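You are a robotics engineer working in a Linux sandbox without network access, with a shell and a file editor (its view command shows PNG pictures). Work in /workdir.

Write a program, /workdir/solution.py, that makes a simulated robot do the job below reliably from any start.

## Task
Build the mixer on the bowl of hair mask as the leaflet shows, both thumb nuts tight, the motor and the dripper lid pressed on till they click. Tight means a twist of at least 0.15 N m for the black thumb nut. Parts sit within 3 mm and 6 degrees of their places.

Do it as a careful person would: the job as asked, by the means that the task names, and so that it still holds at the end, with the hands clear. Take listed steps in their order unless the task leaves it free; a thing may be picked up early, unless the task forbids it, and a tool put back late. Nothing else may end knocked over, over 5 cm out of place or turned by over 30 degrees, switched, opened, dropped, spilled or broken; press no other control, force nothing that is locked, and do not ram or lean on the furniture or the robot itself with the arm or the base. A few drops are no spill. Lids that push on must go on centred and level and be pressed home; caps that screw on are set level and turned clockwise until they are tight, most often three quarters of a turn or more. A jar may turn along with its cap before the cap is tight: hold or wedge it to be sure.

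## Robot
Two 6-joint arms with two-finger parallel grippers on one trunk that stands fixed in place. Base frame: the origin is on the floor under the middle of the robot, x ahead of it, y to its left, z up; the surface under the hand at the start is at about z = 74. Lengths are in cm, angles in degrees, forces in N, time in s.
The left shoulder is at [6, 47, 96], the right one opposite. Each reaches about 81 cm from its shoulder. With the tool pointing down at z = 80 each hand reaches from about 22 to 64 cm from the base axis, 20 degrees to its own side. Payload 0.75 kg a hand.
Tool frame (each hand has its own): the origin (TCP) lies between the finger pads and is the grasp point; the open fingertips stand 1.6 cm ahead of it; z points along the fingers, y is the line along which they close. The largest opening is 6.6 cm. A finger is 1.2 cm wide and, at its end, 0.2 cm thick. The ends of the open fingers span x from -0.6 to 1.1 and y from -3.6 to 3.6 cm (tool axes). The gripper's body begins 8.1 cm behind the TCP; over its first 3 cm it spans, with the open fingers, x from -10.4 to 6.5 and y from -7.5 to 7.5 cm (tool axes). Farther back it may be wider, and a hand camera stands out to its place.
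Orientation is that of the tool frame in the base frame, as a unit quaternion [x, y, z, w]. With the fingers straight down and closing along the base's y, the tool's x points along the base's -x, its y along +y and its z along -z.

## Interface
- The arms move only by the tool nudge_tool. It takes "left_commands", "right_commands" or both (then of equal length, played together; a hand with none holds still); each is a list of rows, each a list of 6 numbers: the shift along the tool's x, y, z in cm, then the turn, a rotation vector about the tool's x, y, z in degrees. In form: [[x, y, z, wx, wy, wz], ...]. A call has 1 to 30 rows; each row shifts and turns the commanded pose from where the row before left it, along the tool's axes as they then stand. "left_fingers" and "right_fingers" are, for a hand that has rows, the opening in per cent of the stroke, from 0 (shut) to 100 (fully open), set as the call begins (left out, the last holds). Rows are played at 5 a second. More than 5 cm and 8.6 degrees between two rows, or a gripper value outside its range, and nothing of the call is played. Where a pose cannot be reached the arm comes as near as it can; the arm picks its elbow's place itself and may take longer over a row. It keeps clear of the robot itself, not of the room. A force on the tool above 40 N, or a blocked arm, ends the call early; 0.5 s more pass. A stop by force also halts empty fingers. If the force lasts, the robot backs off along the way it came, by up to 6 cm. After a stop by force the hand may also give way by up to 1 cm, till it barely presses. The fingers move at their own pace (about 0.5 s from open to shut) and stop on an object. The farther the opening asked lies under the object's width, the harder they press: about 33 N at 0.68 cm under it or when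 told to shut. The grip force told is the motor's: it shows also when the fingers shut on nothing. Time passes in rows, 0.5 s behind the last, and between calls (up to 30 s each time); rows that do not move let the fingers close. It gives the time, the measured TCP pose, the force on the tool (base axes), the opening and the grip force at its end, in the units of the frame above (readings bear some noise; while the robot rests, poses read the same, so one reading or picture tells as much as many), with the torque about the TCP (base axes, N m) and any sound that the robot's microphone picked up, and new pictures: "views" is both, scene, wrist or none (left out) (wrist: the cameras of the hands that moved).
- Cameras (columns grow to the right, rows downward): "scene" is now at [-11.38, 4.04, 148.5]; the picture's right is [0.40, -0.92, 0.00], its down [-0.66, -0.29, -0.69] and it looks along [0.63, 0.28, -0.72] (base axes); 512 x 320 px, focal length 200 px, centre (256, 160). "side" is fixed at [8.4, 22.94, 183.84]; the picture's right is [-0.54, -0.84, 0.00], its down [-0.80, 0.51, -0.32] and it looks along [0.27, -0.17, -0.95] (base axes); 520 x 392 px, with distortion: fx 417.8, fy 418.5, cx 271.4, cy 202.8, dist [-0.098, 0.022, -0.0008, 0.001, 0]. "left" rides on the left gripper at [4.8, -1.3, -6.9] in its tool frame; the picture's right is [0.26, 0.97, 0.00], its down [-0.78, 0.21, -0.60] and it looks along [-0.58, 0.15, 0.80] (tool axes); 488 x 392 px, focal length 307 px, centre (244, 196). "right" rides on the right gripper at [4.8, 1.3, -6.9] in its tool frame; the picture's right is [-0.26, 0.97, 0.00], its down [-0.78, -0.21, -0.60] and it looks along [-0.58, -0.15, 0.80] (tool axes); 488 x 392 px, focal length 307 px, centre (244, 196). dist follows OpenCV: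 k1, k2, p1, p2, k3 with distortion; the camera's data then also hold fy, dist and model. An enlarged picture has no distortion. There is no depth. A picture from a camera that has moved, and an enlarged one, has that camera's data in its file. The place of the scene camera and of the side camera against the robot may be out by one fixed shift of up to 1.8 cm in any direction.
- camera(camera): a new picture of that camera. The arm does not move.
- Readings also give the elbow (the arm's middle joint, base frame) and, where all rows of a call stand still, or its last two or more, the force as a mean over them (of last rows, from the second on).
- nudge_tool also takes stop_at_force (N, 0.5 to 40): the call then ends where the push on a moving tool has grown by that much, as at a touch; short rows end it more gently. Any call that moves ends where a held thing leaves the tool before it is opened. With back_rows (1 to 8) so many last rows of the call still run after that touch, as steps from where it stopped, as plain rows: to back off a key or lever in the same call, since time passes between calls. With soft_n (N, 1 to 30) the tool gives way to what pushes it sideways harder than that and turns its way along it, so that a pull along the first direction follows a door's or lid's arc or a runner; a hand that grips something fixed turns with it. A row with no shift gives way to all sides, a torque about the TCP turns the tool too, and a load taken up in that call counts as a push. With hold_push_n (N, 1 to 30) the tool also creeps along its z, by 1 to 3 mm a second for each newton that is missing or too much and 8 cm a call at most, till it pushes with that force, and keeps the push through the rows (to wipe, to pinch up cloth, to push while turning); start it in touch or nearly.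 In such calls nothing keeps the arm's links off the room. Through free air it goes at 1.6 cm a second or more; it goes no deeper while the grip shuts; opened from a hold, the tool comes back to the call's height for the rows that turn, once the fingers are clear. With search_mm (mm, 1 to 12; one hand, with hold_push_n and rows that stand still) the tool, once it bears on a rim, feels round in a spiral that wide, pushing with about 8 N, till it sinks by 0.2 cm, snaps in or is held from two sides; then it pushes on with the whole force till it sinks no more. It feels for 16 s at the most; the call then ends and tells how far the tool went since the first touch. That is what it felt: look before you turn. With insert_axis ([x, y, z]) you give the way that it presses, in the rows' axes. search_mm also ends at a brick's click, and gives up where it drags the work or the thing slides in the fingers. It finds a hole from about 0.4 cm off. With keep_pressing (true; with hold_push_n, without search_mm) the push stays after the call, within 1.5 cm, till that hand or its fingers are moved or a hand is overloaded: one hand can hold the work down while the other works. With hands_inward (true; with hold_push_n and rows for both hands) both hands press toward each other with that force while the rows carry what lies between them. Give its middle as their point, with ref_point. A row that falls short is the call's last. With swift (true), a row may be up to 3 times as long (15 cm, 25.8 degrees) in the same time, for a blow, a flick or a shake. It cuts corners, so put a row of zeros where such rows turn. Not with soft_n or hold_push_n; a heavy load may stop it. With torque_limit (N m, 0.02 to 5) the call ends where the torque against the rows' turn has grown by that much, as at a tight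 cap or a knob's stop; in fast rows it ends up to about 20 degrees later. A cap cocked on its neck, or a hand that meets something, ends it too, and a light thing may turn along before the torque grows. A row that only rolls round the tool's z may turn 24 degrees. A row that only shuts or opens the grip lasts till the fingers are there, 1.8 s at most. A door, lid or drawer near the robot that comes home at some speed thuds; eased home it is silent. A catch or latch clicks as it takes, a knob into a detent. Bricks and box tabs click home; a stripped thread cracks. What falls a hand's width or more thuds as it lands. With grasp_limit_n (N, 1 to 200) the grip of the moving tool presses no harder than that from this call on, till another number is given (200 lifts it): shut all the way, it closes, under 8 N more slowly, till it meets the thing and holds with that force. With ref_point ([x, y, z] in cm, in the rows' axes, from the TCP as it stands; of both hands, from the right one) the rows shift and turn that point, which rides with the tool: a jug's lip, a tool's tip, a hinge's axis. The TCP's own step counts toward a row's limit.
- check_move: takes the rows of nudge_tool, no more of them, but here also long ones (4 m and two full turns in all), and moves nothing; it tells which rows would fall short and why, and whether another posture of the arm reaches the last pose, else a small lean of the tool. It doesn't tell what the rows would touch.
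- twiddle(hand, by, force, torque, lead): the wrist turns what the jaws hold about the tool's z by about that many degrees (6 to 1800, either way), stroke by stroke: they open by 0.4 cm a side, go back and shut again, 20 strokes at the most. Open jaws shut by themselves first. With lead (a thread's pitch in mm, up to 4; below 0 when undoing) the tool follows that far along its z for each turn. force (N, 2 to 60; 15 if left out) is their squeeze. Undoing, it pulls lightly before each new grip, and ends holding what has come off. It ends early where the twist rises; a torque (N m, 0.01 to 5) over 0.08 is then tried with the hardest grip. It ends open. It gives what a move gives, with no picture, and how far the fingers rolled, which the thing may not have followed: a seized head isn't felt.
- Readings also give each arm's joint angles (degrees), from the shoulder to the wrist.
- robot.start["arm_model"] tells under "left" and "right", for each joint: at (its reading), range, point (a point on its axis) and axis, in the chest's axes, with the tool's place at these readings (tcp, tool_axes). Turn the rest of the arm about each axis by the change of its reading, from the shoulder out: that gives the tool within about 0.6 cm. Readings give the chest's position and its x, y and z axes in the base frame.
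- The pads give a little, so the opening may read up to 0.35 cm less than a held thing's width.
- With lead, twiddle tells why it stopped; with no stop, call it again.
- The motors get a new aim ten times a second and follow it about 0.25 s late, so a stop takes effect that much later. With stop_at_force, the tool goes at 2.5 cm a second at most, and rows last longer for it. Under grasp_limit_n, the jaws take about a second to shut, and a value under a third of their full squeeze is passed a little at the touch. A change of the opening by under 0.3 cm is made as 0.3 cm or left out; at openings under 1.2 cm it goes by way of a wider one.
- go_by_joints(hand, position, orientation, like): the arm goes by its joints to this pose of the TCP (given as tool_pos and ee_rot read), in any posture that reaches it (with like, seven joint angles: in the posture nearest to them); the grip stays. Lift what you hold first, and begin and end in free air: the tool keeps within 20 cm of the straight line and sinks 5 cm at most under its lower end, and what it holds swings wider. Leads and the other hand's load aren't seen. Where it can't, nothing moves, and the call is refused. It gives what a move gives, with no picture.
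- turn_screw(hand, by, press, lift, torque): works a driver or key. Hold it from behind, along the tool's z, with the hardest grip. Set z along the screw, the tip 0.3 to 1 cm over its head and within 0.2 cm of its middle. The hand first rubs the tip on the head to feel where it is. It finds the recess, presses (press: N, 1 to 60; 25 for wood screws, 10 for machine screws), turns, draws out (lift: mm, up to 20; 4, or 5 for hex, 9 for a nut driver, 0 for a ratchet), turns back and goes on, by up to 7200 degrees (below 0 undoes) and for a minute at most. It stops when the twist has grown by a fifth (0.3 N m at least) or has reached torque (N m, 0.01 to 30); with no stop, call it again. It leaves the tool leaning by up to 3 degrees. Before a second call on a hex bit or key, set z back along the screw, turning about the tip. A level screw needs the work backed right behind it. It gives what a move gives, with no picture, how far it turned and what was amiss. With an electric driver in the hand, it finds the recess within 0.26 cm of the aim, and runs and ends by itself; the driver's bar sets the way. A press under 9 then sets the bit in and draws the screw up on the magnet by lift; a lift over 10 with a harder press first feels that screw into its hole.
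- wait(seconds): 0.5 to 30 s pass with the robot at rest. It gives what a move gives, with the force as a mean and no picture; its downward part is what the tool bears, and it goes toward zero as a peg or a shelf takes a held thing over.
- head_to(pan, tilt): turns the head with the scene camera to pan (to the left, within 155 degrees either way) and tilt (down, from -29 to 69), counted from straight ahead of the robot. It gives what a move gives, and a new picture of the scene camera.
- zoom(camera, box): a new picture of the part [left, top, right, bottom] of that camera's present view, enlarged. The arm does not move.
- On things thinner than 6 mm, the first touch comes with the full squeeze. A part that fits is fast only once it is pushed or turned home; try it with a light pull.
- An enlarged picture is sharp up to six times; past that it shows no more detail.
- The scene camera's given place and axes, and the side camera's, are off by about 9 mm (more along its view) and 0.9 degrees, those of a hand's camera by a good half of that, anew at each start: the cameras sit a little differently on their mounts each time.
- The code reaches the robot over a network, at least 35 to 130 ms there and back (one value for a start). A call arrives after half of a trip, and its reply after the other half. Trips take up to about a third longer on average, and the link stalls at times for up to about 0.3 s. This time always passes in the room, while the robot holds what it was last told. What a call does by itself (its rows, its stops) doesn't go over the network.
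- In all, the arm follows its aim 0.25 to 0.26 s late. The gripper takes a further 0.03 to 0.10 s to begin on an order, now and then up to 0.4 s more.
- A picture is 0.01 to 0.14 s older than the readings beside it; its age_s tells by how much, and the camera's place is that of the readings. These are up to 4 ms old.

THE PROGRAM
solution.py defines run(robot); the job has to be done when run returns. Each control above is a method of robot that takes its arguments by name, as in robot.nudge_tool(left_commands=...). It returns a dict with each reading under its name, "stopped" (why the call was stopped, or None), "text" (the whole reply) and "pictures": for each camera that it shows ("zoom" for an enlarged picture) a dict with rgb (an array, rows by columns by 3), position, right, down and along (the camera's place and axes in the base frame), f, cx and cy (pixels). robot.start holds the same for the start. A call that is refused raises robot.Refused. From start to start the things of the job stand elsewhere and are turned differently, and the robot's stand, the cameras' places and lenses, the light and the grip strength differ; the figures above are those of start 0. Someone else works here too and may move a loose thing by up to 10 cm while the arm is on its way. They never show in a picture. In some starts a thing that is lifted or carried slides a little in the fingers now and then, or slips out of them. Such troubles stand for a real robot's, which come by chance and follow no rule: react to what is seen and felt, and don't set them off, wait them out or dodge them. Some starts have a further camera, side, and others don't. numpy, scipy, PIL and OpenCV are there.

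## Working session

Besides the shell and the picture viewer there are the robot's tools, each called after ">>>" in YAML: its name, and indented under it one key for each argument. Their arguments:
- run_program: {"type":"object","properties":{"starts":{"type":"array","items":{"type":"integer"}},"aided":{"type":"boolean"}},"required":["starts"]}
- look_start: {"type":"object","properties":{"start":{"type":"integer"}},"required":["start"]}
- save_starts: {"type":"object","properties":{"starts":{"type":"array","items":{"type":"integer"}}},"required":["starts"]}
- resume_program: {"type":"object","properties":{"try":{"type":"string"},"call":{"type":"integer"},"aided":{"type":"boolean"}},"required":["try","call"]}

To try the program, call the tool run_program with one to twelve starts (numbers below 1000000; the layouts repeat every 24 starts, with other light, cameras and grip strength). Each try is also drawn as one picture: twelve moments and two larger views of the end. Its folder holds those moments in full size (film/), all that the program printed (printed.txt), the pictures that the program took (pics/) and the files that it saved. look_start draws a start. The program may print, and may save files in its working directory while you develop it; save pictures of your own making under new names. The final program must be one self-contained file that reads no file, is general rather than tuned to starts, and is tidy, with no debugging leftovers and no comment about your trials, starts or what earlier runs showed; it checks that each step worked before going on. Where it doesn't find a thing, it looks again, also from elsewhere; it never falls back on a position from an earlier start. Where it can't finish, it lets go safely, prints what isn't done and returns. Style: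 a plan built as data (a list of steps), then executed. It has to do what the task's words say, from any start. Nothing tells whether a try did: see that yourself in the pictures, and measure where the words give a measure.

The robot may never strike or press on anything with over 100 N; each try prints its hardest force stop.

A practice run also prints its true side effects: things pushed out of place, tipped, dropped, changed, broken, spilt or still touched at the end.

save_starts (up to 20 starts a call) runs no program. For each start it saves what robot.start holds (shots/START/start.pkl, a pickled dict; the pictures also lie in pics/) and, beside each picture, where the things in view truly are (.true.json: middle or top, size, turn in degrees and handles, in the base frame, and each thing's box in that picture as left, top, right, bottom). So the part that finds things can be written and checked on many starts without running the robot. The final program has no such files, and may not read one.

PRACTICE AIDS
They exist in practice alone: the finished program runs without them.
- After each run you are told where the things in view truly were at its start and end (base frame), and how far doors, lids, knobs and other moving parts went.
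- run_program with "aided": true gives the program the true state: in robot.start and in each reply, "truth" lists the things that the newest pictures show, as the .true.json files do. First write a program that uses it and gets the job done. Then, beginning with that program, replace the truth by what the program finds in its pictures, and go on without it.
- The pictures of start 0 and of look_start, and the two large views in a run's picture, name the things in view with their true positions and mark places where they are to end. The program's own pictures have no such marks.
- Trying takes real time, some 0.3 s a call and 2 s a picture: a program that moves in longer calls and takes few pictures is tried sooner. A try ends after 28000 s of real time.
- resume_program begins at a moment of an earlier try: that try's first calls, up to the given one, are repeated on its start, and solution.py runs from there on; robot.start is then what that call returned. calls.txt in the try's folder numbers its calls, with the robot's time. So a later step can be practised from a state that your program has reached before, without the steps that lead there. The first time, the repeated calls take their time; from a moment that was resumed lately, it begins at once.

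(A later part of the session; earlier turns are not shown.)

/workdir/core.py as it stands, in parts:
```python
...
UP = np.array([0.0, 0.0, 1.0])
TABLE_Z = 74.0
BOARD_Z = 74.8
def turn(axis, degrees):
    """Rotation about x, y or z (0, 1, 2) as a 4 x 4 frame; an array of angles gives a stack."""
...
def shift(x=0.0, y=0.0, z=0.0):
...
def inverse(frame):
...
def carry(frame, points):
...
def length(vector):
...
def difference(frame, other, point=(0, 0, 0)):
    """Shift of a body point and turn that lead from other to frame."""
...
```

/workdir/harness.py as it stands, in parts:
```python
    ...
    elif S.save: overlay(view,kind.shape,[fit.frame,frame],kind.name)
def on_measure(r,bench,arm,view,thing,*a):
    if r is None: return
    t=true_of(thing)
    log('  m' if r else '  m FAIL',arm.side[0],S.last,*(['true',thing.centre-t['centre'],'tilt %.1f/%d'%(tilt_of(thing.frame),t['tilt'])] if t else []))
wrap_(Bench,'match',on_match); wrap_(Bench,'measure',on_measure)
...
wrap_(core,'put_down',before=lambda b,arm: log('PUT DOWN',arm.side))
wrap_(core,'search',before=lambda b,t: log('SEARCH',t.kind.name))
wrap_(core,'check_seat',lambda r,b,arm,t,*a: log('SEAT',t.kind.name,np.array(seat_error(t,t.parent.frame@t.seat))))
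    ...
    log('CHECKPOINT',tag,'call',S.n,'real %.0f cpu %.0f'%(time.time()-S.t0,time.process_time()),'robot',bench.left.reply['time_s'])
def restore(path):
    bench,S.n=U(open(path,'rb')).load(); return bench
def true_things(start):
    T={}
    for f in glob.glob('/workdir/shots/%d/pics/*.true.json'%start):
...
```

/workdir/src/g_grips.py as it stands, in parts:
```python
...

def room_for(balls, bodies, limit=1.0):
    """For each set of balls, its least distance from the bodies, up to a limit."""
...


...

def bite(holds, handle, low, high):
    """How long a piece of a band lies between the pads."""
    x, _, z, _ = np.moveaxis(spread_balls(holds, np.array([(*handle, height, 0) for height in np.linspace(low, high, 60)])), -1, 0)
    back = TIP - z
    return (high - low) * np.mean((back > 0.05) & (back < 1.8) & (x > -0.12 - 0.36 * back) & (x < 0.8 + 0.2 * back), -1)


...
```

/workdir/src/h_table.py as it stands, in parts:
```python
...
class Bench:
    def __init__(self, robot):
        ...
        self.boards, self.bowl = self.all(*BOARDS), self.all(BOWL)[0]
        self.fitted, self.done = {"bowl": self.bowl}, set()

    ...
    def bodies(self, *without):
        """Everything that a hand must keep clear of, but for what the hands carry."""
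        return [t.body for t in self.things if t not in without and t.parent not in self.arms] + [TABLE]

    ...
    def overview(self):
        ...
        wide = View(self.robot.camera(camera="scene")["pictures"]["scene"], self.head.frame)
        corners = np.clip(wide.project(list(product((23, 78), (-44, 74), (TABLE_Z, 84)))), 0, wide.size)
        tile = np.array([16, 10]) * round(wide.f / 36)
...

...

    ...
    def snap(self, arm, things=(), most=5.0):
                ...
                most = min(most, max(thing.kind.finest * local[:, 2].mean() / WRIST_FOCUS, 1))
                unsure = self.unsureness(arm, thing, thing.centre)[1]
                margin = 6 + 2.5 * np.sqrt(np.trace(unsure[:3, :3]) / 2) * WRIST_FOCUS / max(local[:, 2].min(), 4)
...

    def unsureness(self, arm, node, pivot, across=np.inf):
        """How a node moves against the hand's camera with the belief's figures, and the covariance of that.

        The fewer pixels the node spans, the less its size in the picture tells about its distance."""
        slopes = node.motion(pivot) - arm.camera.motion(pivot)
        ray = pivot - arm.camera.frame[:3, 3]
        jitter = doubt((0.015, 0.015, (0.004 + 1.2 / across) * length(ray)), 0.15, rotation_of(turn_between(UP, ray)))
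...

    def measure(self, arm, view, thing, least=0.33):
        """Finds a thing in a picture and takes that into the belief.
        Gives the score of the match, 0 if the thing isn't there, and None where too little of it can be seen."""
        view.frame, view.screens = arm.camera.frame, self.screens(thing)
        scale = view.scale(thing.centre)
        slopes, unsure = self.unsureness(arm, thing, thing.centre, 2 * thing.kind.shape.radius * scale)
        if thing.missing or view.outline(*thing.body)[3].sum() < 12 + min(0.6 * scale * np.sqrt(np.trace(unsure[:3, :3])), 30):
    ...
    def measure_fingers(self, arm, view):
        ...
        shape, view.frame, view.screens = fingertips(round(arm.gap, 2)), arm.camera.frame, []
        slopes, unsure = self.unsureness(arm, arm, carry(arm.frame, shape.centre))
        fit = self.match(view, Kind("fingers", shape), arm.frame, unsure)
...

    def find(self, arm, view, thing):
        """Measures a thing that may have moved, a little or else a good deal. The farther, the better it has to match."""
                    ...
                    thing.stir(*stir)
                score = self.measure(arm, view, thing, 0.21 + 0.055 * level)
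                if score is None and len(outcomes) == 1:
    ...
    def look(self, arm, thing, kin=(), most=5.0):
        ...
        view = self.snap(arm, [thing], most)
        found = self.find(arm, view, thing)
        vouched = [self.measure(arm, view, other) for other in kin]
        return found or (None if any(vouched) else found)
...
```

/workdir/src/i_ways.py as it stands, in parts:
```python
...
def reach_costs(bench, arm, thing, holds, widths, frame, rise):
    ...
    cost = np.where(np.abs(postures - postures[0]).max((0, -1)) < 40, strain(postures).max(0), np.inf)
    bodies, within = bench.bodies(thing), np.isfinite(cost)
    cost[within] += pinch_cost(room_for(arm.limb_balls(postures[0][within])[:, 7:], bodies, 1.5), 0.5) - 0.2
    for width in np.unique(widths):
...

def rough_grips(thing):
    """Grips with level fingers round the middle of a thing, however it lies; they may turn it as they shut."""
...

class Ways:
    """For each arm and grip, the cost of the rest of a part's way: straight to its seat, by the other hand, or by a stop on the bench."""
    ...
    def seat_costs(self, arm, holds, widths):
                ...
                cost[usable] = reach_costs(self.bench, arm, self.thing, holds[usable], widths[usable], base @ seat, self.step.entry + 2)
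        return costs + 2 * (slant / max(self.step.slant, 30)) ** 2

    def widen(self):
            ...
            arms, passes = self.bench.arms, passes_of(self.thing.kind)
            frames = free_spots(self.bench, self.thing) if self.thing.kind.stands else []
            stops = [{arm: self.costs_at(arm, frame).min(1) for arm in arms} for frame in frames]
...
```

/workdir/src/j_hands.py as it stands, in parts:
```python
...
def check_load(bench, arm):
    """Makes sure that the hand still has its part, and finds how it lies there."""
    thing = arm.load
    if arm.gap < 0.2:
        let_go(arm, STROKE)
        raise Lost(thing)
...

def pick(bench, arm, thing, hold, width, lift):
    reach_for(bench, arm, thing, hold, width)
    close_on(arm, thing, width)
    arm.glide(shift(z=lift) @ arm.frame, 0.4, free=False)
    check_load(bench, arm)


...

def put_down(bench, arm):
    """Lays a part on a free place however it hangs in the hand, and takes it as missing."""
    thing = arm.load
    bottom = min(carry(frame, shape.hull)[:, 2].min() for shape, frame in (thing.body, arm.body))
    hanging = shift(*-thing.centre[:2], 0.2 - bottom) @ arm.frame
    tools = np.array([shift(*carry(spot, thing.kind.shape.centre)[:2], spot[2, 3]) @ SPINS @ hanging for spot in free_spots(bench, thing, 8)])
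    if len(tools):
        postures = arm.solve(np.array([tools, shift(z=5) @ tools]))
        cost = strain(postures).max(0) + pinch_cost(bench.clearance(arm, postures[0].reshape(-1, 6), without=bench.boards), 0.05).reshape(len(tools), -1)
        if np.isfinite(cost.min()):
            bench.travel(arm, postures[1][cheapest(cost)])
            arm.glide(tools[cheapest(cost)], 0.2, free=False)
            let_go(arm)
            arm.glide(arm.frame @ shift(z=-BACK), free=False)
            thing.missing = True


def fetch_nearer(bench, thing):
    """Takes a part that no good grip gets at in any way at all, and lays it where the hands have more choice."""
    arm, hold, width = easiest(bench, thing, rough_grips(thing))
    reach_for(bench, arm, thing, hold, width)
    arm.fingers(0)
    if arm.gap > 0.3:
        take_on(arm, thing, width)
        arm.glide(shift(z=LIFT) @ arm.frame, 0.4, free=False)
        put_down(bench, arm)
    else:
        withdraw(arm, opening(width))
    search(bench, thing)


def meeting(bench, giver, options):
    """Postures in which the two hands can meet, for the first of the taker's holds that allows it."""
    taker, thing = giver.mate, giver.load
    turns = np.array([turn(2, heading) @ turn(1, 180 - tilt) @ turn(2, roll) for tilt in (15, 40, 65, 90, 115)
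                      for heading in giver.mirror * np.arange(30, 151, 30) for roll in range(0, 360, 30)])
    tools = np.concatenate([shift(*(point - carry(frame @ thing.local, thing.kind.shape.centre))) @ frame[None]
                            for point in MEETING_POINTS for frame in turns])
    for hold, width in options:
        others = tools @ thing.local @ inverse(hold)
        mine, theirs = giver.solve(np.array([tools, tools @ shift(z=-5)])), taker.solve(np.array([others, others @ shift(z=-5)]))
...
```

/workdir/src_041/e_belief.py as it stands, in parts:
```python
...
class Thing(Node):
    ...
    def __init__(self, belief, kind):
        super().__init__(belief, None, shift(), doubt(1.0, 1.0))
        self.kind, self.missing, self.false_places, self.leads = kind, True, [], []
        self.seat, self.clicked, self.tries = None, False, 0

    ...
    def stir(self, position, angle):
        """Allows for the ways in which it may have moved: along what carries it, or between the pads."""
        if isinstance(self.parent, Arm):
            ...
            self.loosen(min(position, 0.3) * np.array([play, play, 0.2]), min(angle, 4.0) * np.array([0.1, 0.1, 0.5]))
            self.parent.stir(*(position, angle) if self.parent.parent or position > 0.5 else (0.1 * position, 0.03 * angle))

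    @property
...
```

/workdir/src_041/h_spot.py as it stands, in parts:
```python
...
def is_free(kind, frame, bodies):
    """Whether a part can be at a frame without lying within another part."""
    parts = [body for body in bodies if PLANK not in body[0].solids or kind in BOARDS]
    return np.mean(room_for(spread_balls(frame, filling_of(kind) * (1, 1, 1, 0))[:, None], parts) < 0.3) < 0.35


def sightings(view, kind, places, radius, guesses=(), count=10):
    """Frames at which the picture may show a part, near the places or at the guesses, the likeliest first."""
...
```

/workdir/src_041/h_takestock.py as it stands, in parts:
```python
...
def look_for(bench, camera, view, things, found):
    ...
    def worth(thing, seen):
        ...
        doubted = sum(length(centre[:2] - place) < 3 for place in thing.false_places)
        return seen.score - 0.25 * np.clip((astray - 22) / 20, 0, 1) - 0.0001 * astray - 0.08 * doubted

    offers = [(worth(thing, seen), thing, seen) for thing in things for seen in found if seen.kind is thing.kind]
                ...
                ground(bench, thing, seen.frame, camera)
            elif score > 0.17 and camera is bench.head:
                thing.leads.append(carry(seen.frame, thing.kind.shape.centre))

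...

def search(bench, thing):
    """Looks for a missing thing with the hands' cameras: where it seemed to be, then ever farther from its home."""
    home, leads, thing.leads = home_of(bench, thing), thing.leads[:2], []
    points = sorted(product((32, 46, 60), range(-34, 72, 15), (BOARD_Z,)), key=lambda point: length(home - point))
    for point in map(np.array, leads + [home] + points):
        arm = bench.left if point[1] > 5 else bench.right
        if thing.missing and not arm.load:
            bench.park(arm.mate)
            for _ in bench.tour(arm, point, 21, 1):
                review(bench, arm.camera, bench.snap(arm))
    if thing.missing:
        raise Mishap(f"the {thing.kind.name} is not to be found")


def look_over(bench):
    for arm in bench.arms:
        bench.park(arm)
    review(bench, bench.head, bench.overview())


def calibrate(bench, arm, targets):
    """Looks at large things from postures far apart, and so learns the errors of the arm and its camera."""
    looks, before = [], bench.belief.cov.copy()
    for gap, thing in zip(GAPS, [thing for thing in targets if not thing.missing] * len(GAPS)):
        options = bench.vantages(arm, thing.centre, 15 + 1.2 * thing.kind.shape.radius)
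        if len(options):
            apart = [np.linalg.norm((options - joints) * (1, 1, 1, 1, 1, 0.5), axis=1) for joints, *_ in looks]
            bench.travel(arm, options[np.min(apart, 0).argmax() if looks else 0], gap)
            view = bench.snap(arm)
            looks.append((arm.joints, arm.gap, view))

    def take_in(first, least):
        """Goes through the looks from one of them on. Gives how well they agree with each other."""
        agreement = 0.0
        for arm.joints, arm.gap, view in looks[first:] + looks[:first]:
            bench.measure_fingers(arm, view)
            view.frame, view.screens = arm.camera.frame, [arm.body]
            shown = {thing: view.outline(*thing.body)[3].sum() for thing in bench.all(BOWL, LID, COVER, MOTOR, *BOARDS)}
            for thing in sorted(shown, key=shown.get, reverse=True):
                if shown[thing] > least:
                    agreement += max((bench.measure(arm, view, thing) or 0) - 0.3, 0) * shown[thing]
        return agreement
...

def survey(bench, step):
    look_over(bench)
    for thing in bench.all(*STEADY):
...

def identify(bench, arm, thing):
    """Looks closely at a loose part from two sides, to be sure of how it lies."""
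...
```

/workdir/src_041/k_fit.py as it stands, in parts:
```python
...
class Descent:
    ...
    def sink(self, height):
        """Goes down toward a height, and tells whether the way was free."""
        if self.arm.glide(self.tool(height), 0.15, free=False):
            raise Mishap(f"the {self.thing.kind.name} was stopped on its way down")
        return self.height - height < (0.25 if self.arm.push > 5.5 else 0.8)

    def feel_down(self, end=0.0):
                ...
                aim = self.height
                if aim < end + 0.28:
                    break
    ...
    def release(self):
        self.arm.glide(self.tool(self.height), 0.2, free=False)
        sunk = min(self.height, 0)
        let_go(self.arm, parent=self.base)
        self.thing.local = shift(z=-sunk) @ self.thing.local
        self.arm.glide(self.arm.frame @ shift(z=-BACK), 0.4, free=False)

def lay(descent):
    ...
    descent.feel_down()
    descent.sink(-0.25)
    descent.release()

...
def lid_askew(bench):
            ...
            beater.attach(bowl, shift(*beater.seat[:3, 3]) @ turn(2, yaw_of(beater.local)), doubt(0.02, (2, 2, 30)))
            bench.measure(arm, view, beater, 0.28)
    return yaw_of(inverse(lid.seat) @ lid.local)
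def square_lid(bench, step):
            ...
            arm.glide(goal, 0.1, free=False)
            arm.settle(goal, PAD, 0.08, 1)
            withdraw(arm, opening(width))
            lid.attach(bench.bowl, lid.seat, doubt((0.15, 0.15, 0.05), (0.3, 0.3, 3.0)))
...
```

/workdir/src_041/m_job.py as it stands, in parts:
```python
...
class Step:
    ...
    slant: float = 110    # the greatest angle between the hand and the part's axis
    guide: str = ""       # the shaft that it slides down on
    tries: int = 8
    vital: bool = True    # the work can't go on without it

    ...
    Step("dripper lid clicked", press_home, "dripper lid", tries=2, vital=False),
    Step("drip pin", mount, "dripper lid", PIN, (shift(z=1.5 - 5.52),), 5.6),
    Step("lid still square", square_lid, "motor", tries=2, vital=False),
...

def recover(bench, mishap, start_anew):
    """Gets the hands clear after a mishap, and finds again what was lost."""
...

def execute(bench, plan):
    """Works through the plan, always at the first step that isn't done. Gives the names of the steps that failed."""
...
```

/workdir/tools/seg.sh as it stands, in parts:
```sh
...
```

```bash
cd /workdir; python3 - <<'E'
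import sys; sys.path.insert(0,'tools')
from ed import *
# ---- belief
edit('src/e_belief.py',
('''        self.kind, self.missing, self.false_places, self.leads = kind, True, [], []
''','''        self.kind, self.missing, self.false_places, self.leads, self.failed_grips = kind, True, [], [], []
'''),
('''            self.parent.stir(*(position, angle) if self.parent.parent or position > 0.5 else (0.1 * position, 0.03 * angle))
''','''            if STOCK.count(self.kind) > 1:
                position, angle = min(position, 0.3), min(angle, 4.0)
            self.parent.stir(*(position, angle) if self.parent.parent or position > 0.5 else (0.1 * position, 0.03 * angle))

    @property
    def out_of_pads(self):
        """Whether it counts as held, though the fingers would not touch it."""
        if not isinstance(self.parent, Arm):
            return False
        pads = PAD + np.outer((0.5, -0.5), (0, self.parent.gap, 0))
        return self.kind.shape.distance(carry(inverse(self.local), pads)).max() > 0.9
'''),
('''        """Allows for the ways in which it may have moved: along what carries it, or between the pads."""''',
'''        """Allows for the ways in which it may have moved: between the pads, or along what carries it, but never as far as its twin."""'''))
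# ---- spotting
edit('src/h_spot.py',
('''    """Whether a part can be at a frame without lying within another part."""
    parts = [body for body in bodies if PLANK not in body[0].solids or kind in BOARDS]
''','''    """Whether a part can be at a frame without lying within another part."""
    parts = [body for body in bodies if PLANK not in body[0].solids or kind in BOARDS]
    for shape, other in parts:
        if shape is kind.shape and length(carry(frame - other, shape.centre)[:2]) < 1.6 and frame[:3, 2] @ other[:3, 2] > 0.85:
            return False
'''),
('''def sightings(''','''def clutter_in(view):
    """Folded clothes beside the work: large patches that are much less red than the table, as low blocks."""
    red, green, _ = np.moveaxis(np.log(view.rgb.astype(np.float32) + 6), 2, 0)
    columns, rows = np.clip(view.project(list(product(range(70, 86, 2), range(-50, -10, 2), (TABLE_Z,)))), 0, view.size - 1).astype(int).T
    count, patches = cv2.connectedComponents(np.uint8(red - green < np.median((red - green)[rows, columns]) - 0.28))
    blocks = []
    for patch in range(1, count):
        pixels = np.argwhere(patches == patch)[:, ::-1]
        if len(pixels) > 150:
            outline = np.array([view.on_level(pixel, TABLE_Z + 2)[:2] for pixel in cv2.convexHull(pixels)[:, 0]])
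            if np.ptp(outline, axis=0).min() > 16 and outline[:, 1].min() > 45:
                blocks.append((Shape(prism(outline, TABLE_Z, TABLE_Z + 3.5, None)), shift()))
    return blocks


def sightings('''))
s=open('src/h_table.py').read()
for a,b in [('def unsureness(self, arm, node','def unsureness(self, camera, node'),('node.motion(pivot) - arm.camera.motion(pivot)','node.motion(pivot) - camera.motion(pivot)'),
 ('ray = pivot - arm.camera.frame[:3, 3]','ray = pivot - camera.frame[:3, 3]'),("against the hand's camera with","against a camera with"),
 ('self.unsureness(arm, thing, thing.centre)[1]','self.unsureness(arm.camera, thing, thing.centre)[1]'),
 ('def measure(self, arm, view, thing','def measure(self, camera, view, thing'),('view.frame, view.screens = arm.camera.frame, self.screens(thing)','view.frame, view.screens = camera.frame, self.screens(thing)'),
 ('self.unsureness(arm, thing, thing.centre, 2','self.unsureness(camera, thing, thing.centre, 2'),('self.unsureness(arm, arm,','self.unsureness(arm.camera, arm,'),
 ('def find(self, arm, view','def find(self, camera, view'),('score = self.measure(arm, view, thing, 0.21 + 0.055 * level)','score = self.measure(camera, view, thing, 0.21 + 0.055 * level)\n                if score and thing.out_of_pads:\n                    score = 0'),
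 ('self.find(arm, view, thing)','self.find(arm.camera, view, thing)'),('self.measure(arm, view, other)','self.measure(arm.camera, view, other)'),
 ('self.fitted, self.done = {"bowl": self.bowl}, set()','self.fitted, self.done, self.clutter = {"bowl": self.bowl}, set(), []'),
 ('not in self.arms] + [TABLE]','not in self.arms] + [TABLE] + self.clutter'),
 ('''        corners = np.clip(wide.project(''','''        self.clutter = clutter_in(wide)
        corners = np.clip(wide.project('''),
 ]:
    assert s.count(a)==1,a; s=s.replace(a,b)
open('src/h_table.py','w').write(s)
edit('src/h_takestock.py',('bench.measure(arm, view, thing) or 0) - 0.3','bench.measure(arm.camera, view, thing) or 0) - 0.3'),
('''        return seen.score - 0.25 * np.clip((astray - 22) / 20, 0, 1) - 0.0001 * astray - 0.08 * doubted
''','''        return seen.score - (0.25 if camera is bench.head else 0.04) * np.clip((astray - 22) / 20, 0, 1) - 0.0001 * astray - 0.08 * doubted
'''),
('''            elif score > 0.17 and camera is bench.head:
''','''            elif score > (0.17 if camera is bench.head else 0.22):
'''))
between('src/h_takestock.py','def search(','def calibrate(','''def search(bench, thing):
    """Looks for a missing thing with the hands' cameras: where it seems to be, else ever farther from its home."""
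    home, followed = home_of(bench, thing), []
    points = [home] + sorted(map(np.array, product((32, 46, 60), range(-34, 72, 15), (BOARD_Z,))), key=lambda point: length(home - point))
    while thing.missing and points:
        leads = [lead for lead in thing.leads if all(length(lead - other) > 3 for other in followed)]
        followed += leads[:len(followed) < 6]
        point = leads[0] if leads and leads[0] is followed[-1] else points.pop(0)
        arm = bench.left if point[1] > 5 else bench.right
        if not arm.load:
            bench.park(arm.mate)
            for _ in bench.tour(arm, point, 21, 1):
                review(bench, arm.camera, bench.snap(arm))
    thing.leads = []
    if thing.missing:
        raise Mishap(f"the {thing.kind.name} is not to be found")


def overlook(bench):
    for arm in bench.arms:
        bench.park(arm)
    return bench.overview()


def follow_bowl(bench, view):
    """Finds the bowl with what is built on it in a picture of the whole bench. Tells whether it has been moved."""
    mark = bench.fitted.get("cover") or bench.fitted.get("lid")
    if mark is None:
        return False
    before, state = mark.frame, bench.belief.state()
    bench.bowl.loosen((4, 4, 0.02), (0.05, 0.05, 25))
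    if bench.measure(bench.head, view, mark, 0.3) and length(difference(mark.frame, before) * (1, 1, 0, 0, 0, 0.15)) > 1.5:
        bench.bowl.loosen((0.4, 0.4, 0.01), (0.01, 0.01, 2))
        return True
    bench.belief.go_back(state)
    return False


''')
edit('src/h_takestock.py',('''def survey(bench, step):
    look_over(bench)''','''def survey(bench, step):
    review(bench, bench.head, overlook(bench))'''))
between('src/h_takestock.py','def identify(',None,'''def afloat(bench, thing):
    """How far a loose part seems to hang over what it should rest on, or to be sunk in it."""
    corners = carry(thing.frame, thing.kind.shape.hull)
    inside, bottom = bench.over_board(corners), corners[:, 2].min()
    return abs(bottom - np.clip(bottom, BOARD_Z if inside.min() > 0.3 else TABLE_Z, BOARD_Z if inside.max() > -0.3 else TABLE_Z))


def identify(bench, arm, thing):
    """Looks closely at a loose part from two sides, to be sure of how it lies."""
    looks, guesses = [], []
    for _ in bench.tour(arm, thing.centre, 15 + thing.kind.shape.radius, 2):
        if not looks:
            review(bench, arm.camera, bench.snap(arm))
        if thing.missing:
            raise Lost(thing)
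        view = bench.snap(arm, [thing], 2.5)
        view.screens = bench.screens(thing)
        looks.append((arm.joints, view))
        for seen in sightings(view, thing.kind, [thing.centre], 1.2, [thing.frame], 2):
            if len(guesses) < 3 + 2 * len(looks) and all(length(other[:3, 2] - seen.frame[:3, 2]) > 0.15 for _, other in guesses):
                guesses.append((arm.joints, seen.frame))

    def adopt(guess):
        """Takes a guess into the belief. Gives the length of the edges that bear it out."""
        arm.joints, frame = guess
        ground(bench, thing, frame, arm.camera)
        evidence = 0.0
        for arm.joints, view in looks:
            score = bench.measure(arm.camera, view, thing, 0.27)
            evidence += max((score or 0) - 0.22, 0) * np.sqrt(view.outline(*thing.body)[3].sum())
        return evidence * np.exp(-2.5 * afloat(bench, thing) ** 2)

    def tried(guess):
        with bench.belief.trial():
            return adopt(guess) * (1.1 if tilt_of(thing.frame) < 35 else 1)

    if not guesses or adopt(max(guesses, key=tried)) < 0.8:
        raise Lost(thing)


''')
edit('src/k_fit.py',('bench.measure(arm, view, beater, 0.28)','bench.measure(arm.camera, view, beater, 0.28)'))
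edit('harness.py',("def on_measure(r,bench,arm,view,thing,*a):","def on_measure(r,bench,camera,view,thing,*a):"),("'  m FAIL',arm.side[0],","'  m FAIL',getattr(camera.parent,'side','head')[0],"),
("def restore(path):\n    bench,S.n=U(open(path,'rb')).load(); return bench","def restore(path):\n    bench,S.n=U(open(path,'rb')).load(); vars(bench).setdefault('clutter',[])\n    for t in bench.things: vars(t).setdefault('failed_grips',[])\n    return bench"))
E
sed -i 's/^    if not hasattr(b,.pile.*$//' tools/ident.py; python3 tools/build.py; python3 - <<'E'
from harness import *
from PIL import Image
for d in sorted(glob.glob('runs/04[01]_start*')):
    f=sorted(glob.glob(d+'/pics/00[2-9]_scene.json'))[0]; J=json.load(open(f)); J['rgb']=np.array(Image.open(f[:-4]+'png'))[...,:3]
    print(d[-2:],[(s.hull.min(0)[:2].round(),s.hull.max(0)[:2].round()) for s,_ in clutter_in(View(J,camera_frame(J)))])
E
(python3 tools/ident.py 041_start{25,27,29,30,32,33} 040_start{24,26} > v/id1.txt 2>&1 &) ; (python3 tools/ident.py 041_start{34,35,36,37,38,39} 040_start{28,31} > v/id2.txt 2>&1 &)
```

```text
24 [(array([32., 75.]), array([ 66., 104.]))]
26 [(array([34., 73.]), array([ 70., 104.]))]
28 [(array([35., 69.]), array([68., 98.]))]
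31 [(array([33., 74.]), array([ 66., 103.]))]
25 [(array([34., 83.]), array([ 70., 115.]))]
27 [(array([37., 65.]), array([71., 95.]))]
29 [(array([33., 79.]), array([ 68., 109.]))]
30 [(array([33., 81.]), array([ 67., 111.]))]
32 [(array([36., 77.]), array([ 69., 106.]))]
33 [(array([31., 75.]), array([ 66., 104.]))]
34 [(array([39., 75.]), array([ 73., 105.]))]
35 [(array([32., 66.]), array([66., 95.]))]
36 [(array([39., 69.]), array([ 75., 100.]))]
37 [(array([32., 76.]), array([ 66., 105.]))]
38 [(array([30., 72.]), array([ 64., 101.]))]
39 [(array([40., 74.]), array([ 76., 104.]))]
```

```bash
cd /workdir; python3 - <<'E'
import sys; sys.path.insert(0,'tools')
from ed import *
edit('src/h_takestock.py',
('''        leads = [lead for lead in thing.leads if all(length(lead - other) > 3 for other in followed)]
        followed += leads[:len(followed) < 6]
        point = leads[0] if leads and leads[0] is followed[-1] else points.pop(0)
''','''        for score, lead in sorted(thing.leads, key=lambda lead: -lead[0]):
            if score > 0.17 + 0.02 * len(followed) and all(length(lead - other) > 3 for other in followed):
                followed.append(lead)
                points.insert(0, lead)
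                break
        point = points.pop(0)
'''),('thing.leads.append(carry(seen.frame, thing.kind.shape.centre))','thing.leads.append((score, carry(seen.frame, thing.kind.shape.centre)))'))
edit('src/g_grips.py',('''def room_for(''','''@cache
def skin_of(kind):
    """Points all over the surface of a part."""
    shape = kind.shape
    points = shape.centre + (shape.half + 0.03) * np.random.default_rng(0).uniform(-1, 1, (150000, 3))
    return points[np.abs(shape.distance(points)) < 0.03][:2500]


def room_for('''),
('''def bite(holds, handle, low, high):
    """How long a piece of a band lies between the pads."""
    x, _, z, _ = np.moveaxis(spread_balls(holds, np.array([(*handle, height, 0) for height in np.linspace(low, high, 60)])), -1, 0)
    back = TIP - z
    return (high - low) * np.mean((back > 0.05) & (back < 1.8) & (x > -0.12 - 0.36 * back) & (x < 0.8 + 0.2 * back), -1)
''','''def between_pads(points, margin=0.0):
    """Which points, in the tool's frame, lie between the pads and so far within their edges."""
    x, back = points[..., 0], TIP - points[..., 2]
    return (back > 0.05 + margin) & (back < 1.8 - margin) & (x > margin - 0.12 - 0.36 * back) & (x < 0.8 - margin + 0.2 * back)


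def bite(holds, handle, low, high):
    """How long a piece of a band lies between the pads."""
    axis = np.array([(*handle, height, 0) for height in np.linspace(low, high, 60)])
    return (high - low) * between_pads(spread_balls(holds, axis)).mean(-1)
'''))
between('src/i_ways.py','def rough_grips(','class Ways:','''def any_grips(bench, thing):
    """Grips from all sides that an arm can reach, however they meet the part, as long as it would not slip out."""
    shape, random = thing.kind.shape, np.random.default_rng(len(thing.failed_grips))
    heading, tilt, roll, across, depth, along = random.uniform((0, -70, -25, -0.2, 0.7, -0.5), (360, 70, 25, 0.8, 1.7, 0.5), (120000, 6)).T
    tools = turn(2, heading) @ turn(1, 180 + tilt) @ turn(2, roll)
    tools[:, :3, 3] = thing.centre + np.outer(along * shape.half[2], thing.frame[:3, 2])
    tools[:, :3, 3] -= tools[:, :3, 0] * across[:, None] + tools[:, :3, 2] * depth[:, None]
    tools = tools[np.isfinite(np.min([strain(arm.solve(tools)) for arm in bench.arms], 0))]
    skin, body, found = skin_of(thing.kind), [(shape, shift())], []
    for hold in inverse(tools[:6000]) @ thing.frame:
        points = carry(hold, skin)
        inner, outer = (points[between_pads(points, margin), 1] for margin in (0.2, -0.2))
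        if len(inner) > 20 and np.ptp(outer) - np.ptp(inner) < 0.15 and np.ptp(outer) < STROKE - 1:
            hold, width = shift(0, -(outer.max() + outer.min()) / 2) @ hold, np.ceil(5 * np.ptp(outer)) / 5
            room = room_for(spread_balls(inverse(hold) @ [shift(), shift(z=-1.5)], hand_balls(opening(width))), body).min()
            found.append(([hold], width, 15 * (np.ptp(outer) - np.ptp(inner)) + 100 / len(inner) + pinch_cost(room)))
    if not found:
        raise Mishap(f"the {thing.kind.name} is out of reach")
    return Grips(*map(np.array, zip(*found)))


def free_spots(bench, thing, kind, count=4):
    """Level places within both arms' reach and away from the bench's edge, where a kind of part can stand for a while."""
    shape, spots = kind.shape, []
    known = np.vstack([carry(frame, body.hull)[:, :2] for body, frame in (t.body for t in bench.boards + [bench.bowl])])
    planes = ConvexHull(known).equations
    foot = np.c_[shape.hull[:, :2] * (1 + 0.6 / shape.half[0]), np.zeros(len(shape.hull))][::1 + len(shape.hull) // 60]
    others = [t.screen for t in bench.things if t is not thing]
    for x, y, yaw in product(np.arange(24, 58, 1.5), np.arange(-20, 21, 1.5), range(0, 360, 45) if kind.keyed else (0,)):
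        far, inward = max(length(arm.foot[:2, 3] - (x, y)) for arm in bench.arms), -(planes @ (x, y, 1)).max()
        frame = shift(x, y) @ turn(2, yaw) @ shift(*-shape.centre[:2])
        if far < 68 and inward > 0.5 * shape.half[0]:
            on = bench.over_board(carry(frame, foot)) > 0
            if on.all() or not on.any():
                frame[2, 3] = BOARD_Z if on.any() else TABLE_Z
                balls = spread_balls(frame, filling_of(kind))
                room = room_for(np.c_[balls[:, :2], np.maximum(balls[:, 2], BOARD_Z + 1.8), balls[:, 3]], others, 4.0)
                if room > 1.0:
                    spots.append((far - 1.5 * room - (0.7 if thing.kind.stands else 2.0) * min(inward, 6), frame))
    chosen = []
    for _, frame in sorted(spots, key=lambda spot: spot[0]):
        if all(length(difference(frame, other) * (1, 1, 1, 0, 0, 0.04)) > 4 for other in chosen):
            chosen.append(frame)
    return chosen[:count]


''')
edit('src/i_ways.py',
('free_spots(self.bench, self.thing) if','free_spots(self.bench, self.thing, self.thing.kind) if'),
('''    bodies, within = bench.bodies(thing), np.isfinite(cost)
''','''    for failed in thing.failed_grips:
        cost += 3 * np.maximum(1 - np.linalg.norm((tools - failed) * (1, 1, 1, 0.2), axis=(-1, -2)), 0)
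    bodies, within = bench.bodies(thing), np.isfinite(cost)
'''),
('''        return costs + 2 * (slant / max(self.step.slant, 30)) ** 2
''','''        stretch = length((base @ self.step.seats[0] - arm.foot)[:2, 3])
        return costs + 2 * (slant / max(self.step.slant, 30)) ** 2 + (max(stretch - 66, 0) / 6) ** 2
'''))
edit('src/j_hands.py',
('''def pick(bench, arm, thing, hold, width, lift):
    reach_for(bench, arm, thing, hold, width)
    close_on(arm, thing, width)
''','''def pick(bench, arm, thing, hold, width, lift):
    thing.failed_grips.append(thing.frame @ inverse(hold))
    reach_for(bench, arm, thing, hold, width)
    close_on(arm, thing, width)
    thing.failed_grips.pop()
'''),
('''    thing = arm.load
    bench.travel(arm, arm.solve(shift(z=LIFT) @ frame''','''    thing = arm.load
    bench.park(arm.mate)
    bench.travel(arm, arm.solve(shift(z=LIFT) @ frame'''))
between('src/j_hands.py','def put_down(','def meeting(','''def put_down(bench, arm):
    """Lays a part on a free place, if possible in a way in which it rests, and takes it as missing."""
    thing, kind = arm.load, arm.load.kind
    rests = np.concatenate([frames[::1 + len(frames) // 12] for frames in resting_frames(kind)[not kind.stands:]])
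    rests = rests[:, None] @ SPINS[:1 if kind.keyed else None]
    bottom = min(carry(frame, shape.hull)[:, 2].min() for shape, frame in (thing.body, arm.body))
    hanging = SPINS[:, None] @ shift(*-thing.centre[:2], 0.4 - bottom) @ thing.frame
    frames = np.concatenate([rests.reshape(-1, 1, 4, 4), hanging])
    extra = np.r_[np.degrees(np.arccos(np.clip(rests[..., 2, 2], -1, 1))).ravel() / 60, np.full(len(hanging), 20)]
    radius = 0.7 * kind.shape.radius
    spots = free_spots(bench, thing, Kind("room", Shape(rod((0, 0, 0), UP, radius, None))), 6)
    costs = [reach_costs(bench, arm, thing, thing.local @ inverse(frames), np.full(len(frames), arm.width), spot, LIFT)[:, 0] + extra + rank / 2
             for rank, spot in enumerate(spots)]
    if not spots or np.isinf(np.min(costs)):
        raise Mishap(f"there is no place to lay the {kind.name} down")
    spot, way = cheapest(costs)
    tool = spots[spot] @ frames[way, 0] @ inverse(thing.local)
    bench.park(arm.mate)
    bench.travel(arm, arm.solve(shift(z=LIFT) @ tool))
    arm.glide(tool, 0.2, free=False)
    let_go(arm)
    thing.missing = True
    arm.glide(arm.frame @ shift(z=-BACK), free=False)


def fetch_nearer(bench, thing):
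    """Takes a part that no good grip gets at in any way at all, and lays it where the hands have more choice."""
    arm, hold, width = easiest(bench, thing, any_grips(bench, thing))
    thing.failed_grips.append(thing.frame @ inverse(hold))
    reach_for(bench, arm, thing, hold, width)
    arm.fingers(0)
    if arm.gap > 0.3:
        take_on(arm, thing, width)
        thing.stir(0.3, 8.0)
        arm.glide(shift(z=LIFT) @ arm.frame, 0.4, free=False)
        bench.look(arm, thing)
        put_down(bench, arm)
    else:
        withdraw(arm, opening(width))
        thing.missing = True
    search(bench, thing)


''')
edit('src/k_fit.py',
('''        if self.arm.glide(self.tool(height), 0.15, free=False):
            raise Mishap(f"the {self.thing.kind.name} was stopped on its way down")
        return self.height - height < (0.25 if self.arm.push > 5.5 else 0.8)
''','''        stopped = self.arm.glide(self.tool(height), 0.15, free=False)
        return not stopped and self.height - height < (0.25 if self.arm.push > 5.5 else 0.8)
'''),
('if aim < end + 0.28:','if aim < max(end + 0.28, self.step.slides):'),
('''        sunk = min(self.height, 0)
        let_go(self.arm, parent=self.base)
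        self.thing.local = shift(z=-sunk) @ self.thing.local
''','''        height = self.height
        let_go(self.arm, parent=self.base)
        self.thing.local = shift(z=-max(height, 0) * 0.7 - min(height, 0)) @ self.thing.local
        self.thing.loosen((0, 0, 0.4 * max(height, 0)), 0)
'''),
('    descent.sink(-0.25)\n','    descent.sink(max(descent.height - 0.55, -0.25))\n'),
('''            arm.settle(goal, PAD, 0.08, 1)
''','''            arm.glide(goal)
'''))
edit('src/m_job.py',
('''    guide: str = ""       # the shaft that it slides down on
''','''    guide: str = ""       # the shaft that it slides down on
    slides: float = 0.0   # from how far above its seat it slides home by itself
'''),
('(shift(z=1.5 - 5.52),), 5.6),','(shift(z=1.5 - 5.52),), 5.6, slant=95, slides=3.3),'))
between('src/m_job.py','def recover(','def execute(','''def back_off(bench, arm):
    """Takes a hand out of a tight place, upward or backward."""
    for _ in range(2):
        ways = np.array([arm.joints, arm.raised(arm.joints, 4), arm.solve(arm.frame @ shift(z=-4))])
        halves = bench.clearance(arm, (ways + arm.joints) / 2, limit=1.5)
        room = np.where(np.isfinite(strain(ways)), bench.clearance(arm, ways, limit=1.5) + halves, -np.inf)
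        if room.argmax():
            arm.follow([ways[room.argmax()]], 0.3, free=False)


def recover(bench, mishap, start_anew):
    """Gets the hands clear after a mishap, and finds again what was lost."""
    for arm in sorted(bench.arms, key=lambda arm: bool(arm.load)):
        thing = arm.load
        if thing:
            arm.fingers(0)
            if arm.gap < 0.2:
                let_go(arm, opening(arm.width))
                lose(bench, thing)
        back_off(bench, arm)
    for arm in bench.arms:
        if arm.load and start_anew:
            with suppress(Mishap):
                put_down(bench, arm)
    lost = mishap.thing if isinstance(mishap, Lost) and mishap.thing.parent not in bench.arms else None
    if lost and lost.root is not bench.bowl:
        lose(bench, lost)
    if lost or start_anew or any(thing.missing for thing in bench.things):
        view = overlook(bench)
        if not follow_bowl(bench, view) and lost and not lost.missing:
            lose(bench, lost)
        review(bench, bench.head, view)
    if bench.bowl.missing:
        search(bench, bench.bowl)


''')
edit('harness.py',("wrap_(core,'search',","wrap_(core,'follow_bowl',lambda r,b,v: log('FOLLOW BOWL',r,b.bowl.centre,'%.0f'%yaw_of(b.bowl.frame)))\nwrap_(core,'search',"))
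E
python3 tools/build.py; cat > tools/far.py <<'E'
import sys; sys.path.insert(0,'/workdir')
from harness import *
for ck,name in (("041_start37/ck/thumb nut 1 tight","thumb nut"),("041_start30/ck/motor clicked","oil dripper"),("041_start32/ck/cover","thumb nut")):
    b=restore('/workdir/runs/'+ck+'.pkl'); kind=TRUE.get(name) or KINDS[name]
    t=max([t for t in b.all(kind) if t.parent is None],key=lambda t:t.centre[0]); t0=time.time()
    g=any_grips(b,t); t1=time.time()
    print(ck,t.centre,round(tilt_of(t.frame)),'grips',len(g.width),'%.1fs'%(t1-t0))
    for arm in b.arms:
        c=reach_costs(b,arm,t,g.holds,g.width,t.frame,1.0)[:,0]; tot=c+g.cost
        print('  ',arm.side,np.isfinite(tot).sum(),'%.1fs'%(time.time()-t1))
        for k in np.argsort(tot)[:min(3,np.isfinite(tot).sum())]:
            T=t.frame@inverse(g.holds[k,0]); q=arm.solve(T)
            print('     cost %.1f+%.1f w %.1f'%(c[k],g.cost[k],g.width[k]),'z',T[:3,2],'y',T[:3,1],'q',q.round(),'clear %.2f'%b.clearance(arm,q[None],g.width[k]+1,without=[t])[0],'centre',carry(g.holds[k,0],kind.shape.centre))
E
python3 tools/far.py; cat v/id1.txt v/id2.txt
```

```text
041_start37/ck/thumb nut 1 tight [58.45  6.12 74.97] 180 grips 4425 2.6s
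   left 39 0.6s
     cost 1.5+1.6 w 2.4 z [ 0.44 -0.15 -0.88] y [0.49 0.87 0.1 ] q [ 42.  63.  46. -19.  47.  18.] clear 0.52 centre [0.4  0.01 1.54]
     cost 2.1+1.3 w 2.4 z [ 0.46 -0.07 -0.89] y [-0.38 -0.92 -0.12] q [  44.   65.   43.  -24.   51. -152.] clear 0.44 centre [ 0.12 -0.02  1.42]
     cost 2.8+0.7 w 2.4 z [ 0.34 -0.17 -0.92] y [0.46 0.89 0.01] q [ 41.  67.  38. -10.  55.  14.] clear 0.35 centre [ 0.14 -0.    1.24]
   right 0 0.7s
041_start30/ck/motor clicked [61.78 -1.02 75.84] 66 grips 334 0.9s
   left 1 0.0s
     cost 3.4+3.2 w 5.4 z [ 0.75 -0.29 -0.6 ] y [-0.15 -0.95  0.27] q [ 46.  68.  48. -58.  24. -94.] clear 0.34 centre [-0.43  0.92  1.72]
   right 4 0.1s
     cost 3.5+3.3 w 4.4 z [ 0.59  0.46 -0.66] y [-0.68  0.72 -0.11] q [39. 67. 45. -2. 21. -1.] clear 0.29 centre [ 0.92 -0.32  1.25]
     cost 4.7+3.0 w 5.2 z [ 0.64  0.44 -0.63] y [-0.49  0.87  0.1 ] q [ 40.  68.  45. -15.  19.  30.] clear 0.16 centre [ 1.21 -0.82  1.08]
     cost 6.2+1.7 w 5.2 z [ 0.71  0.42 -0.56] y [-0.46  0.88  0.07] q [ 42.  67.  49. -46.  15.  61.] clear 0.37 centre [ 1.34 -0.84  1.  ]
041_start32/ck/cover [ 36.77 -24.33  75.  ] 0 grips 5801 2.6s
   left 0 0.0s
   right 1747 1.8s
     cost 1.9+0.6 w 2.4 z [ 0.44 -0.46 -0.77] y [-0.72 -0.69 -0.  ] q [ 56.  36. 111. -52.  54. -42.] clear 0.80 centre [-0.48  0.    1.09]
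     cost 1.9+0.6 w 2.4 z [-0.17 -0.46 -0.87] y [-0.94  0.35  0.  ] q [ 43.  44.  89. -15.  73. -21.] clear 0.39 centre [-0.11 -0.    0.95]
     cost 1.7+0.8 w 2.4 z [-0.7   0.3  -0.65] y [ 0.41  0.91 -0.03] q [20. 51. 83. 29. 85. 30.] clear 0.74 centre [-0.45  0.01  1.15]
041_start25 68 beater true 0 old 0 0.02 new -99 0.00
041_start25 274 orange gear true 0 old 0 0.03 new -99 0.00
041_start25 345 blue gear true 31 old 105 -0.44 new 32 0.13
041_start25 369 blue gear true 31 old 117 -0.33 new 31 0.05
041_start25 468 blue gear true 31 old 129 0.21 new 31 0.08
041_start34 83 beater true 0 old 0 0.08 new -99 0.00
```

```bash
cd /workdir; python3 - <<'E'
import pickle
s=pickle.load(open('shots/0/start.pkl','rb'))
print([j['range'] for j in s['arm_model']['left']['joints']] if 'joints' in s['arm_model']['left'] else s['arm_model']['left'])
E
N="68 274" python3 tools/ident.py 041_start25; cut -c1-170 v/ident_041_start25.txt | grep -E "^ *(68|274) " | head -30; W=170 bash tools/seg.sh 041 25 62 68
```

```text
{'at': [51.76, 15.58, 0.0, 72.21, 0.07, 93.13, 51.55], 'range': [[-175.0, 175.0], [-104.0, 70.0], [0.0, 0.0], [2.0, 178.0], [-175.0, 175.0], [-105.0, 126.0], [-175.0, 175.0]], 'point': [[6.0, 47.0, -4.8], [6.0, 47.0, 0.0], [6.0, 47.0, 0.0], [14.54, 36.16, 27.3], [26.91, 20.47, 28.07], [33.09, 12.62, 28.46], [32.98, 12.74, 17.98]], 'axis': [[0.0, 0.0, -1.0], [0.7855, 0.6189, 0.0], [0.0, 0.0, 0.0], [0.7855, 0.6189, 0.0], [-0.6184, 0.7849, -0.0386], [0.7855, 0.6189, -0.0012], [0.0108, -0.0118, 0.9999]], 'slides': [False, False, False, False, False, False, False], 'tcp': [32.88, 12.85, 8.48], 'tool_axes': [[-0.9999, 0.003, 0.0101], [0.0031, 0.9999, 0.0117], [-0.01, 0.0117, -0.9999]]}
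041_start25 68 beater true 0 old 0 0.02 new -99 0.00
041_start25 274 orange gear true 0 old 0 0.03 new -99 0.00
  68   spot beater MISSING [0.18 0.18 0.18]
  68   spot beater MISSING [0.18 0.18 0.18]
  68   m FAIL l beater score 0.10 seen 235 step [ 0.07  0.03 -0.67  1.26 -2.9  -1.45] chi 2
  68   m FAIL l beater score 0.08 seen 201 step [  0.31   0.06  -0.68 -13.79   3.44  -2.76] chi 3
  68   m FAIL l beater score 0.09 seen 212 step [-0.25  0.12 -0.89 -4.04 -5.96  0.62] chi 1
  68   m FAIL l beater score 0.06 seen 237 step [ 0.09 -0.37  0.48 10.5  -8.99  1.23] chi 4
  68   m FAIL l beater score 0.07 seen 221 step [ 0.1   0.28  0.38  2.78  0.65 -4.51] chi 1
  68   m FAIL l beater score 0.05 seen 198 step [ 0.18 -0.09 -0.17 -4.87 13.18 -8.39] chi 6
  68   m FAIL l beater score 0.09 seen 221 step [ 1.11  0.17 -0.42  0.02 -0.9   8.47] chi 3
  68   m FAIL l beater score 0.08 seen 209 step [ 0.34 -0.02 -0.43  8.42 -9.35  3.67] chi 2
  68   m FAIL l beater score 0.05 seen 213 step [ -0.04   0.19  -0.88 -16.57  -2.63   3.31] chi 4
  68   m FAIL l beater score 0.15 seen 152 step [-0.75 -0.2   1.13 10.17 -3.14 -4.11] chi 8
  68   m FAIL l beater score 0.04 seen 203 step [-0.22  0.31 -0.85  0.05 10.15  1.27] chi 2
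  68   m FAIL l beater score 0.11 seen 173 step [ 0.09  0.07  0.34 -5.64 -8.09  1.41] chi 1
  68   m FAIL l beater score 0.04 seen 175 step [  0.36   0.51   0.59 -10.12  -5.88   7.12] chi 3
  68   m FAIL l beater score 0.07 seen 189 step [-0.11  0.13  0.35 -7.69  3.42 -6.45] chi 3
  68   m FAIL l beater score 0.10 seen 235 step [ 0.07  0.03 -0.67  1.26 -2.9  -1.45] chi 2
  68   m FAIL l beater score 0.08 seen 201 step [  0.31   0.06  -0.68 -13.79   3.44  -2.76] chi 3
 274   spot cover [42.32 -2.15 77.2 ] tilt 0 [0.62 0.62 0.16]
 274   spot orange gear MISSING [0.15]
 274   spot orange gear [ 31.02 -12.96  75.65] tilt 1 [0.37 0.37 0.3 ]
 274   spot blue gear [ 33.63 -21.62  75.94] tilt 26 [0.3  0.27 0.21]
 274   spot thumb nut [33.85 -2.68 75.8 ] tilt 0 [0.54 0.54 0.31]
 274   spot orange gear [31.37  3.24 75.66] tilt 1 [0.27 0.21 0.17]
  63   m l bowl score 0.73 seen 548 step [ 0.04  0.01 -0.02 -0.02 -0.03 -0.27] chi 1 true [ 0.34 -0.03  0.02] tilt 0.2/0
  63  travel left [-44.  30.  82.  -0.  99.  15.] short -0.3
  65   spot beater [30.39 71.98 79.2 ] tilt 0 true [ 0.39 -0.02  0.  ] 0 [0.45 0.18 0.18]
  66  travel left [-47.  -1. 121.  -1.  60. -17.] short -0.3
  68   m l beater score 0.53 seen 146 step [-0.    0.   -0.    0.19  0.16 -0.  ] chi 0 true [ 0.41 -0.01 -0.  ] tilt 0.2/0
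  68   m l beater score 0.53 seen 130 step [ 0.03  0.03 -0.02  0.   -0.31 -0.21] chi 3 true [ 0.41 -0.01  0.02] tilt 0.2/0
  68   m FAIL l beater score 0.08 seen 219 step [ 0.12 -0.01 -0.33  4.64  0.91 -2.69] chi 1 true [ 1.48 -1.46 -3.66] tilt 94.5/0
  68   m FAIL l beater score 0.12 seen 200 step [ 0.72 -0.04 -0.84 -1.61  2.59 -3.13] chi 10 true [ 1.48 -1.46 -3.66] tilt 94.5/0
  68   m l beater score 0.53 seen 146 step [-0.    0.   -0.    0.19  0.16 -0.  ] chi 0 true [ 0.41 -0.01 -0.  ] tilt 0.2/0
  68   m l beater score 0.53 seen 130 step [ 0.03  0.03 -0.02  0.   -0.31 -0.21] chi 3 true [ 0.41 -0.01  0.02] tilt 0.2/0
  68 IDENT beater [30.41 71.99 79.22] tilt 0 true [ 0.41 -0.01  0.02] 0
  68 PICK left beater pitch 0 w 0.6 at [30.41 71.99 79.22]
  68  travel left [-45.  11. 118.  -1.  51. -34.] short -0.4
```

```bash
cd /workdir; python3 tools/why.py "041_start30/ck/motor clicked" dripper | tail -18; python3 - <<'E'
from harness import *
b=restore('/workdir/runs/041_start30/ck/motor clicked.pkl'); t=b.all(DRIPPER)[0]; print(t.frame)
E
python3 tools/mont.py v/a.png 2 1 $(ls runs/041_start30/m/078*dripper.jpg | head -2)
```

```text
board with holders [44.48 -6.85 77.25] 0 False | board with pegs [44.87 52.38 75.35] 0 False | leaflet [78.87 26.62 87.25] 0 False | bowl [42.62 24.34 78.42] 0 False | lid [42.64 24.3  84.76] 0 False | cover [44.04 23.4  85.81] 0 False | motor [45.   21.28 91.63] 0 False | dripper [61.78 -1.02 75.84] 66 False | orange gear [43.98 26.09 85.05] 0 False | orange gear [41.4  22.52 85.05] 0 False | blue gear [45.08 21.25 85.62] 0 False | drip pin [ 55.52 -13.03  78.4 ] 0 False | dripper lid [ 38.81 -21.31  75.24] 22 False | thumb nut [46.04 28.64 87.67] 0 False | thumb nut [39.91 19.5  87.63] 0 False | bush [43.82 26.13 83.56] 1 False | bush [41.38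 22.45 83.56] 1 False | beater [43.81 26.1  80.54] 1 False | beater [41.4  22.5  80.52] 0 False | 
[61.78 -1.02 75.84]
left reachable 5 of 2352
    (-0.6447034653013022, 55, np.float64(3.8), {'board with holders': -0.64, 'table': 0.13})
    (-1.2685786229356255, 55, np.float64(3.8), {'board with holders': -1.27, 'table': 0.15})
right reachable 18 of 2352
    (-0.7892522193597411, 48, np.float64(1.386), {'board with holders': -0.79, 'drip pin': 0.17, 'table': -0.65})
    (-0.8685615421164049, 58, np.float64(1.386), {'board with holders': -0.87, 'table': -0.59})
    (-0.935015010127128, 58, np.float64(1.386), {'board with holders': -0.94, 'table': -0.8})
    (-0.9439697057300485, 48, np.float64(1.386), {'board with holders': -0.94, 'drip pin': 0.07, 'table': -0.38})
    (-0.9888182971683332, 58, np.float64(1.386), {'board with holders': -0.99, 'table': -0.55})
    (-1.0162604269108553, 58, np.float64(1.386), {'board with holders': -1.02, 'table': -0.66})
[[ 0.12 -0.94  0.33 60.77]
 [ 0.39  0.34  0.85 -3.66]
 [-0.91  0.03  0.41 74.57]
 [ 0.    0.    0.    1.  ]]
```

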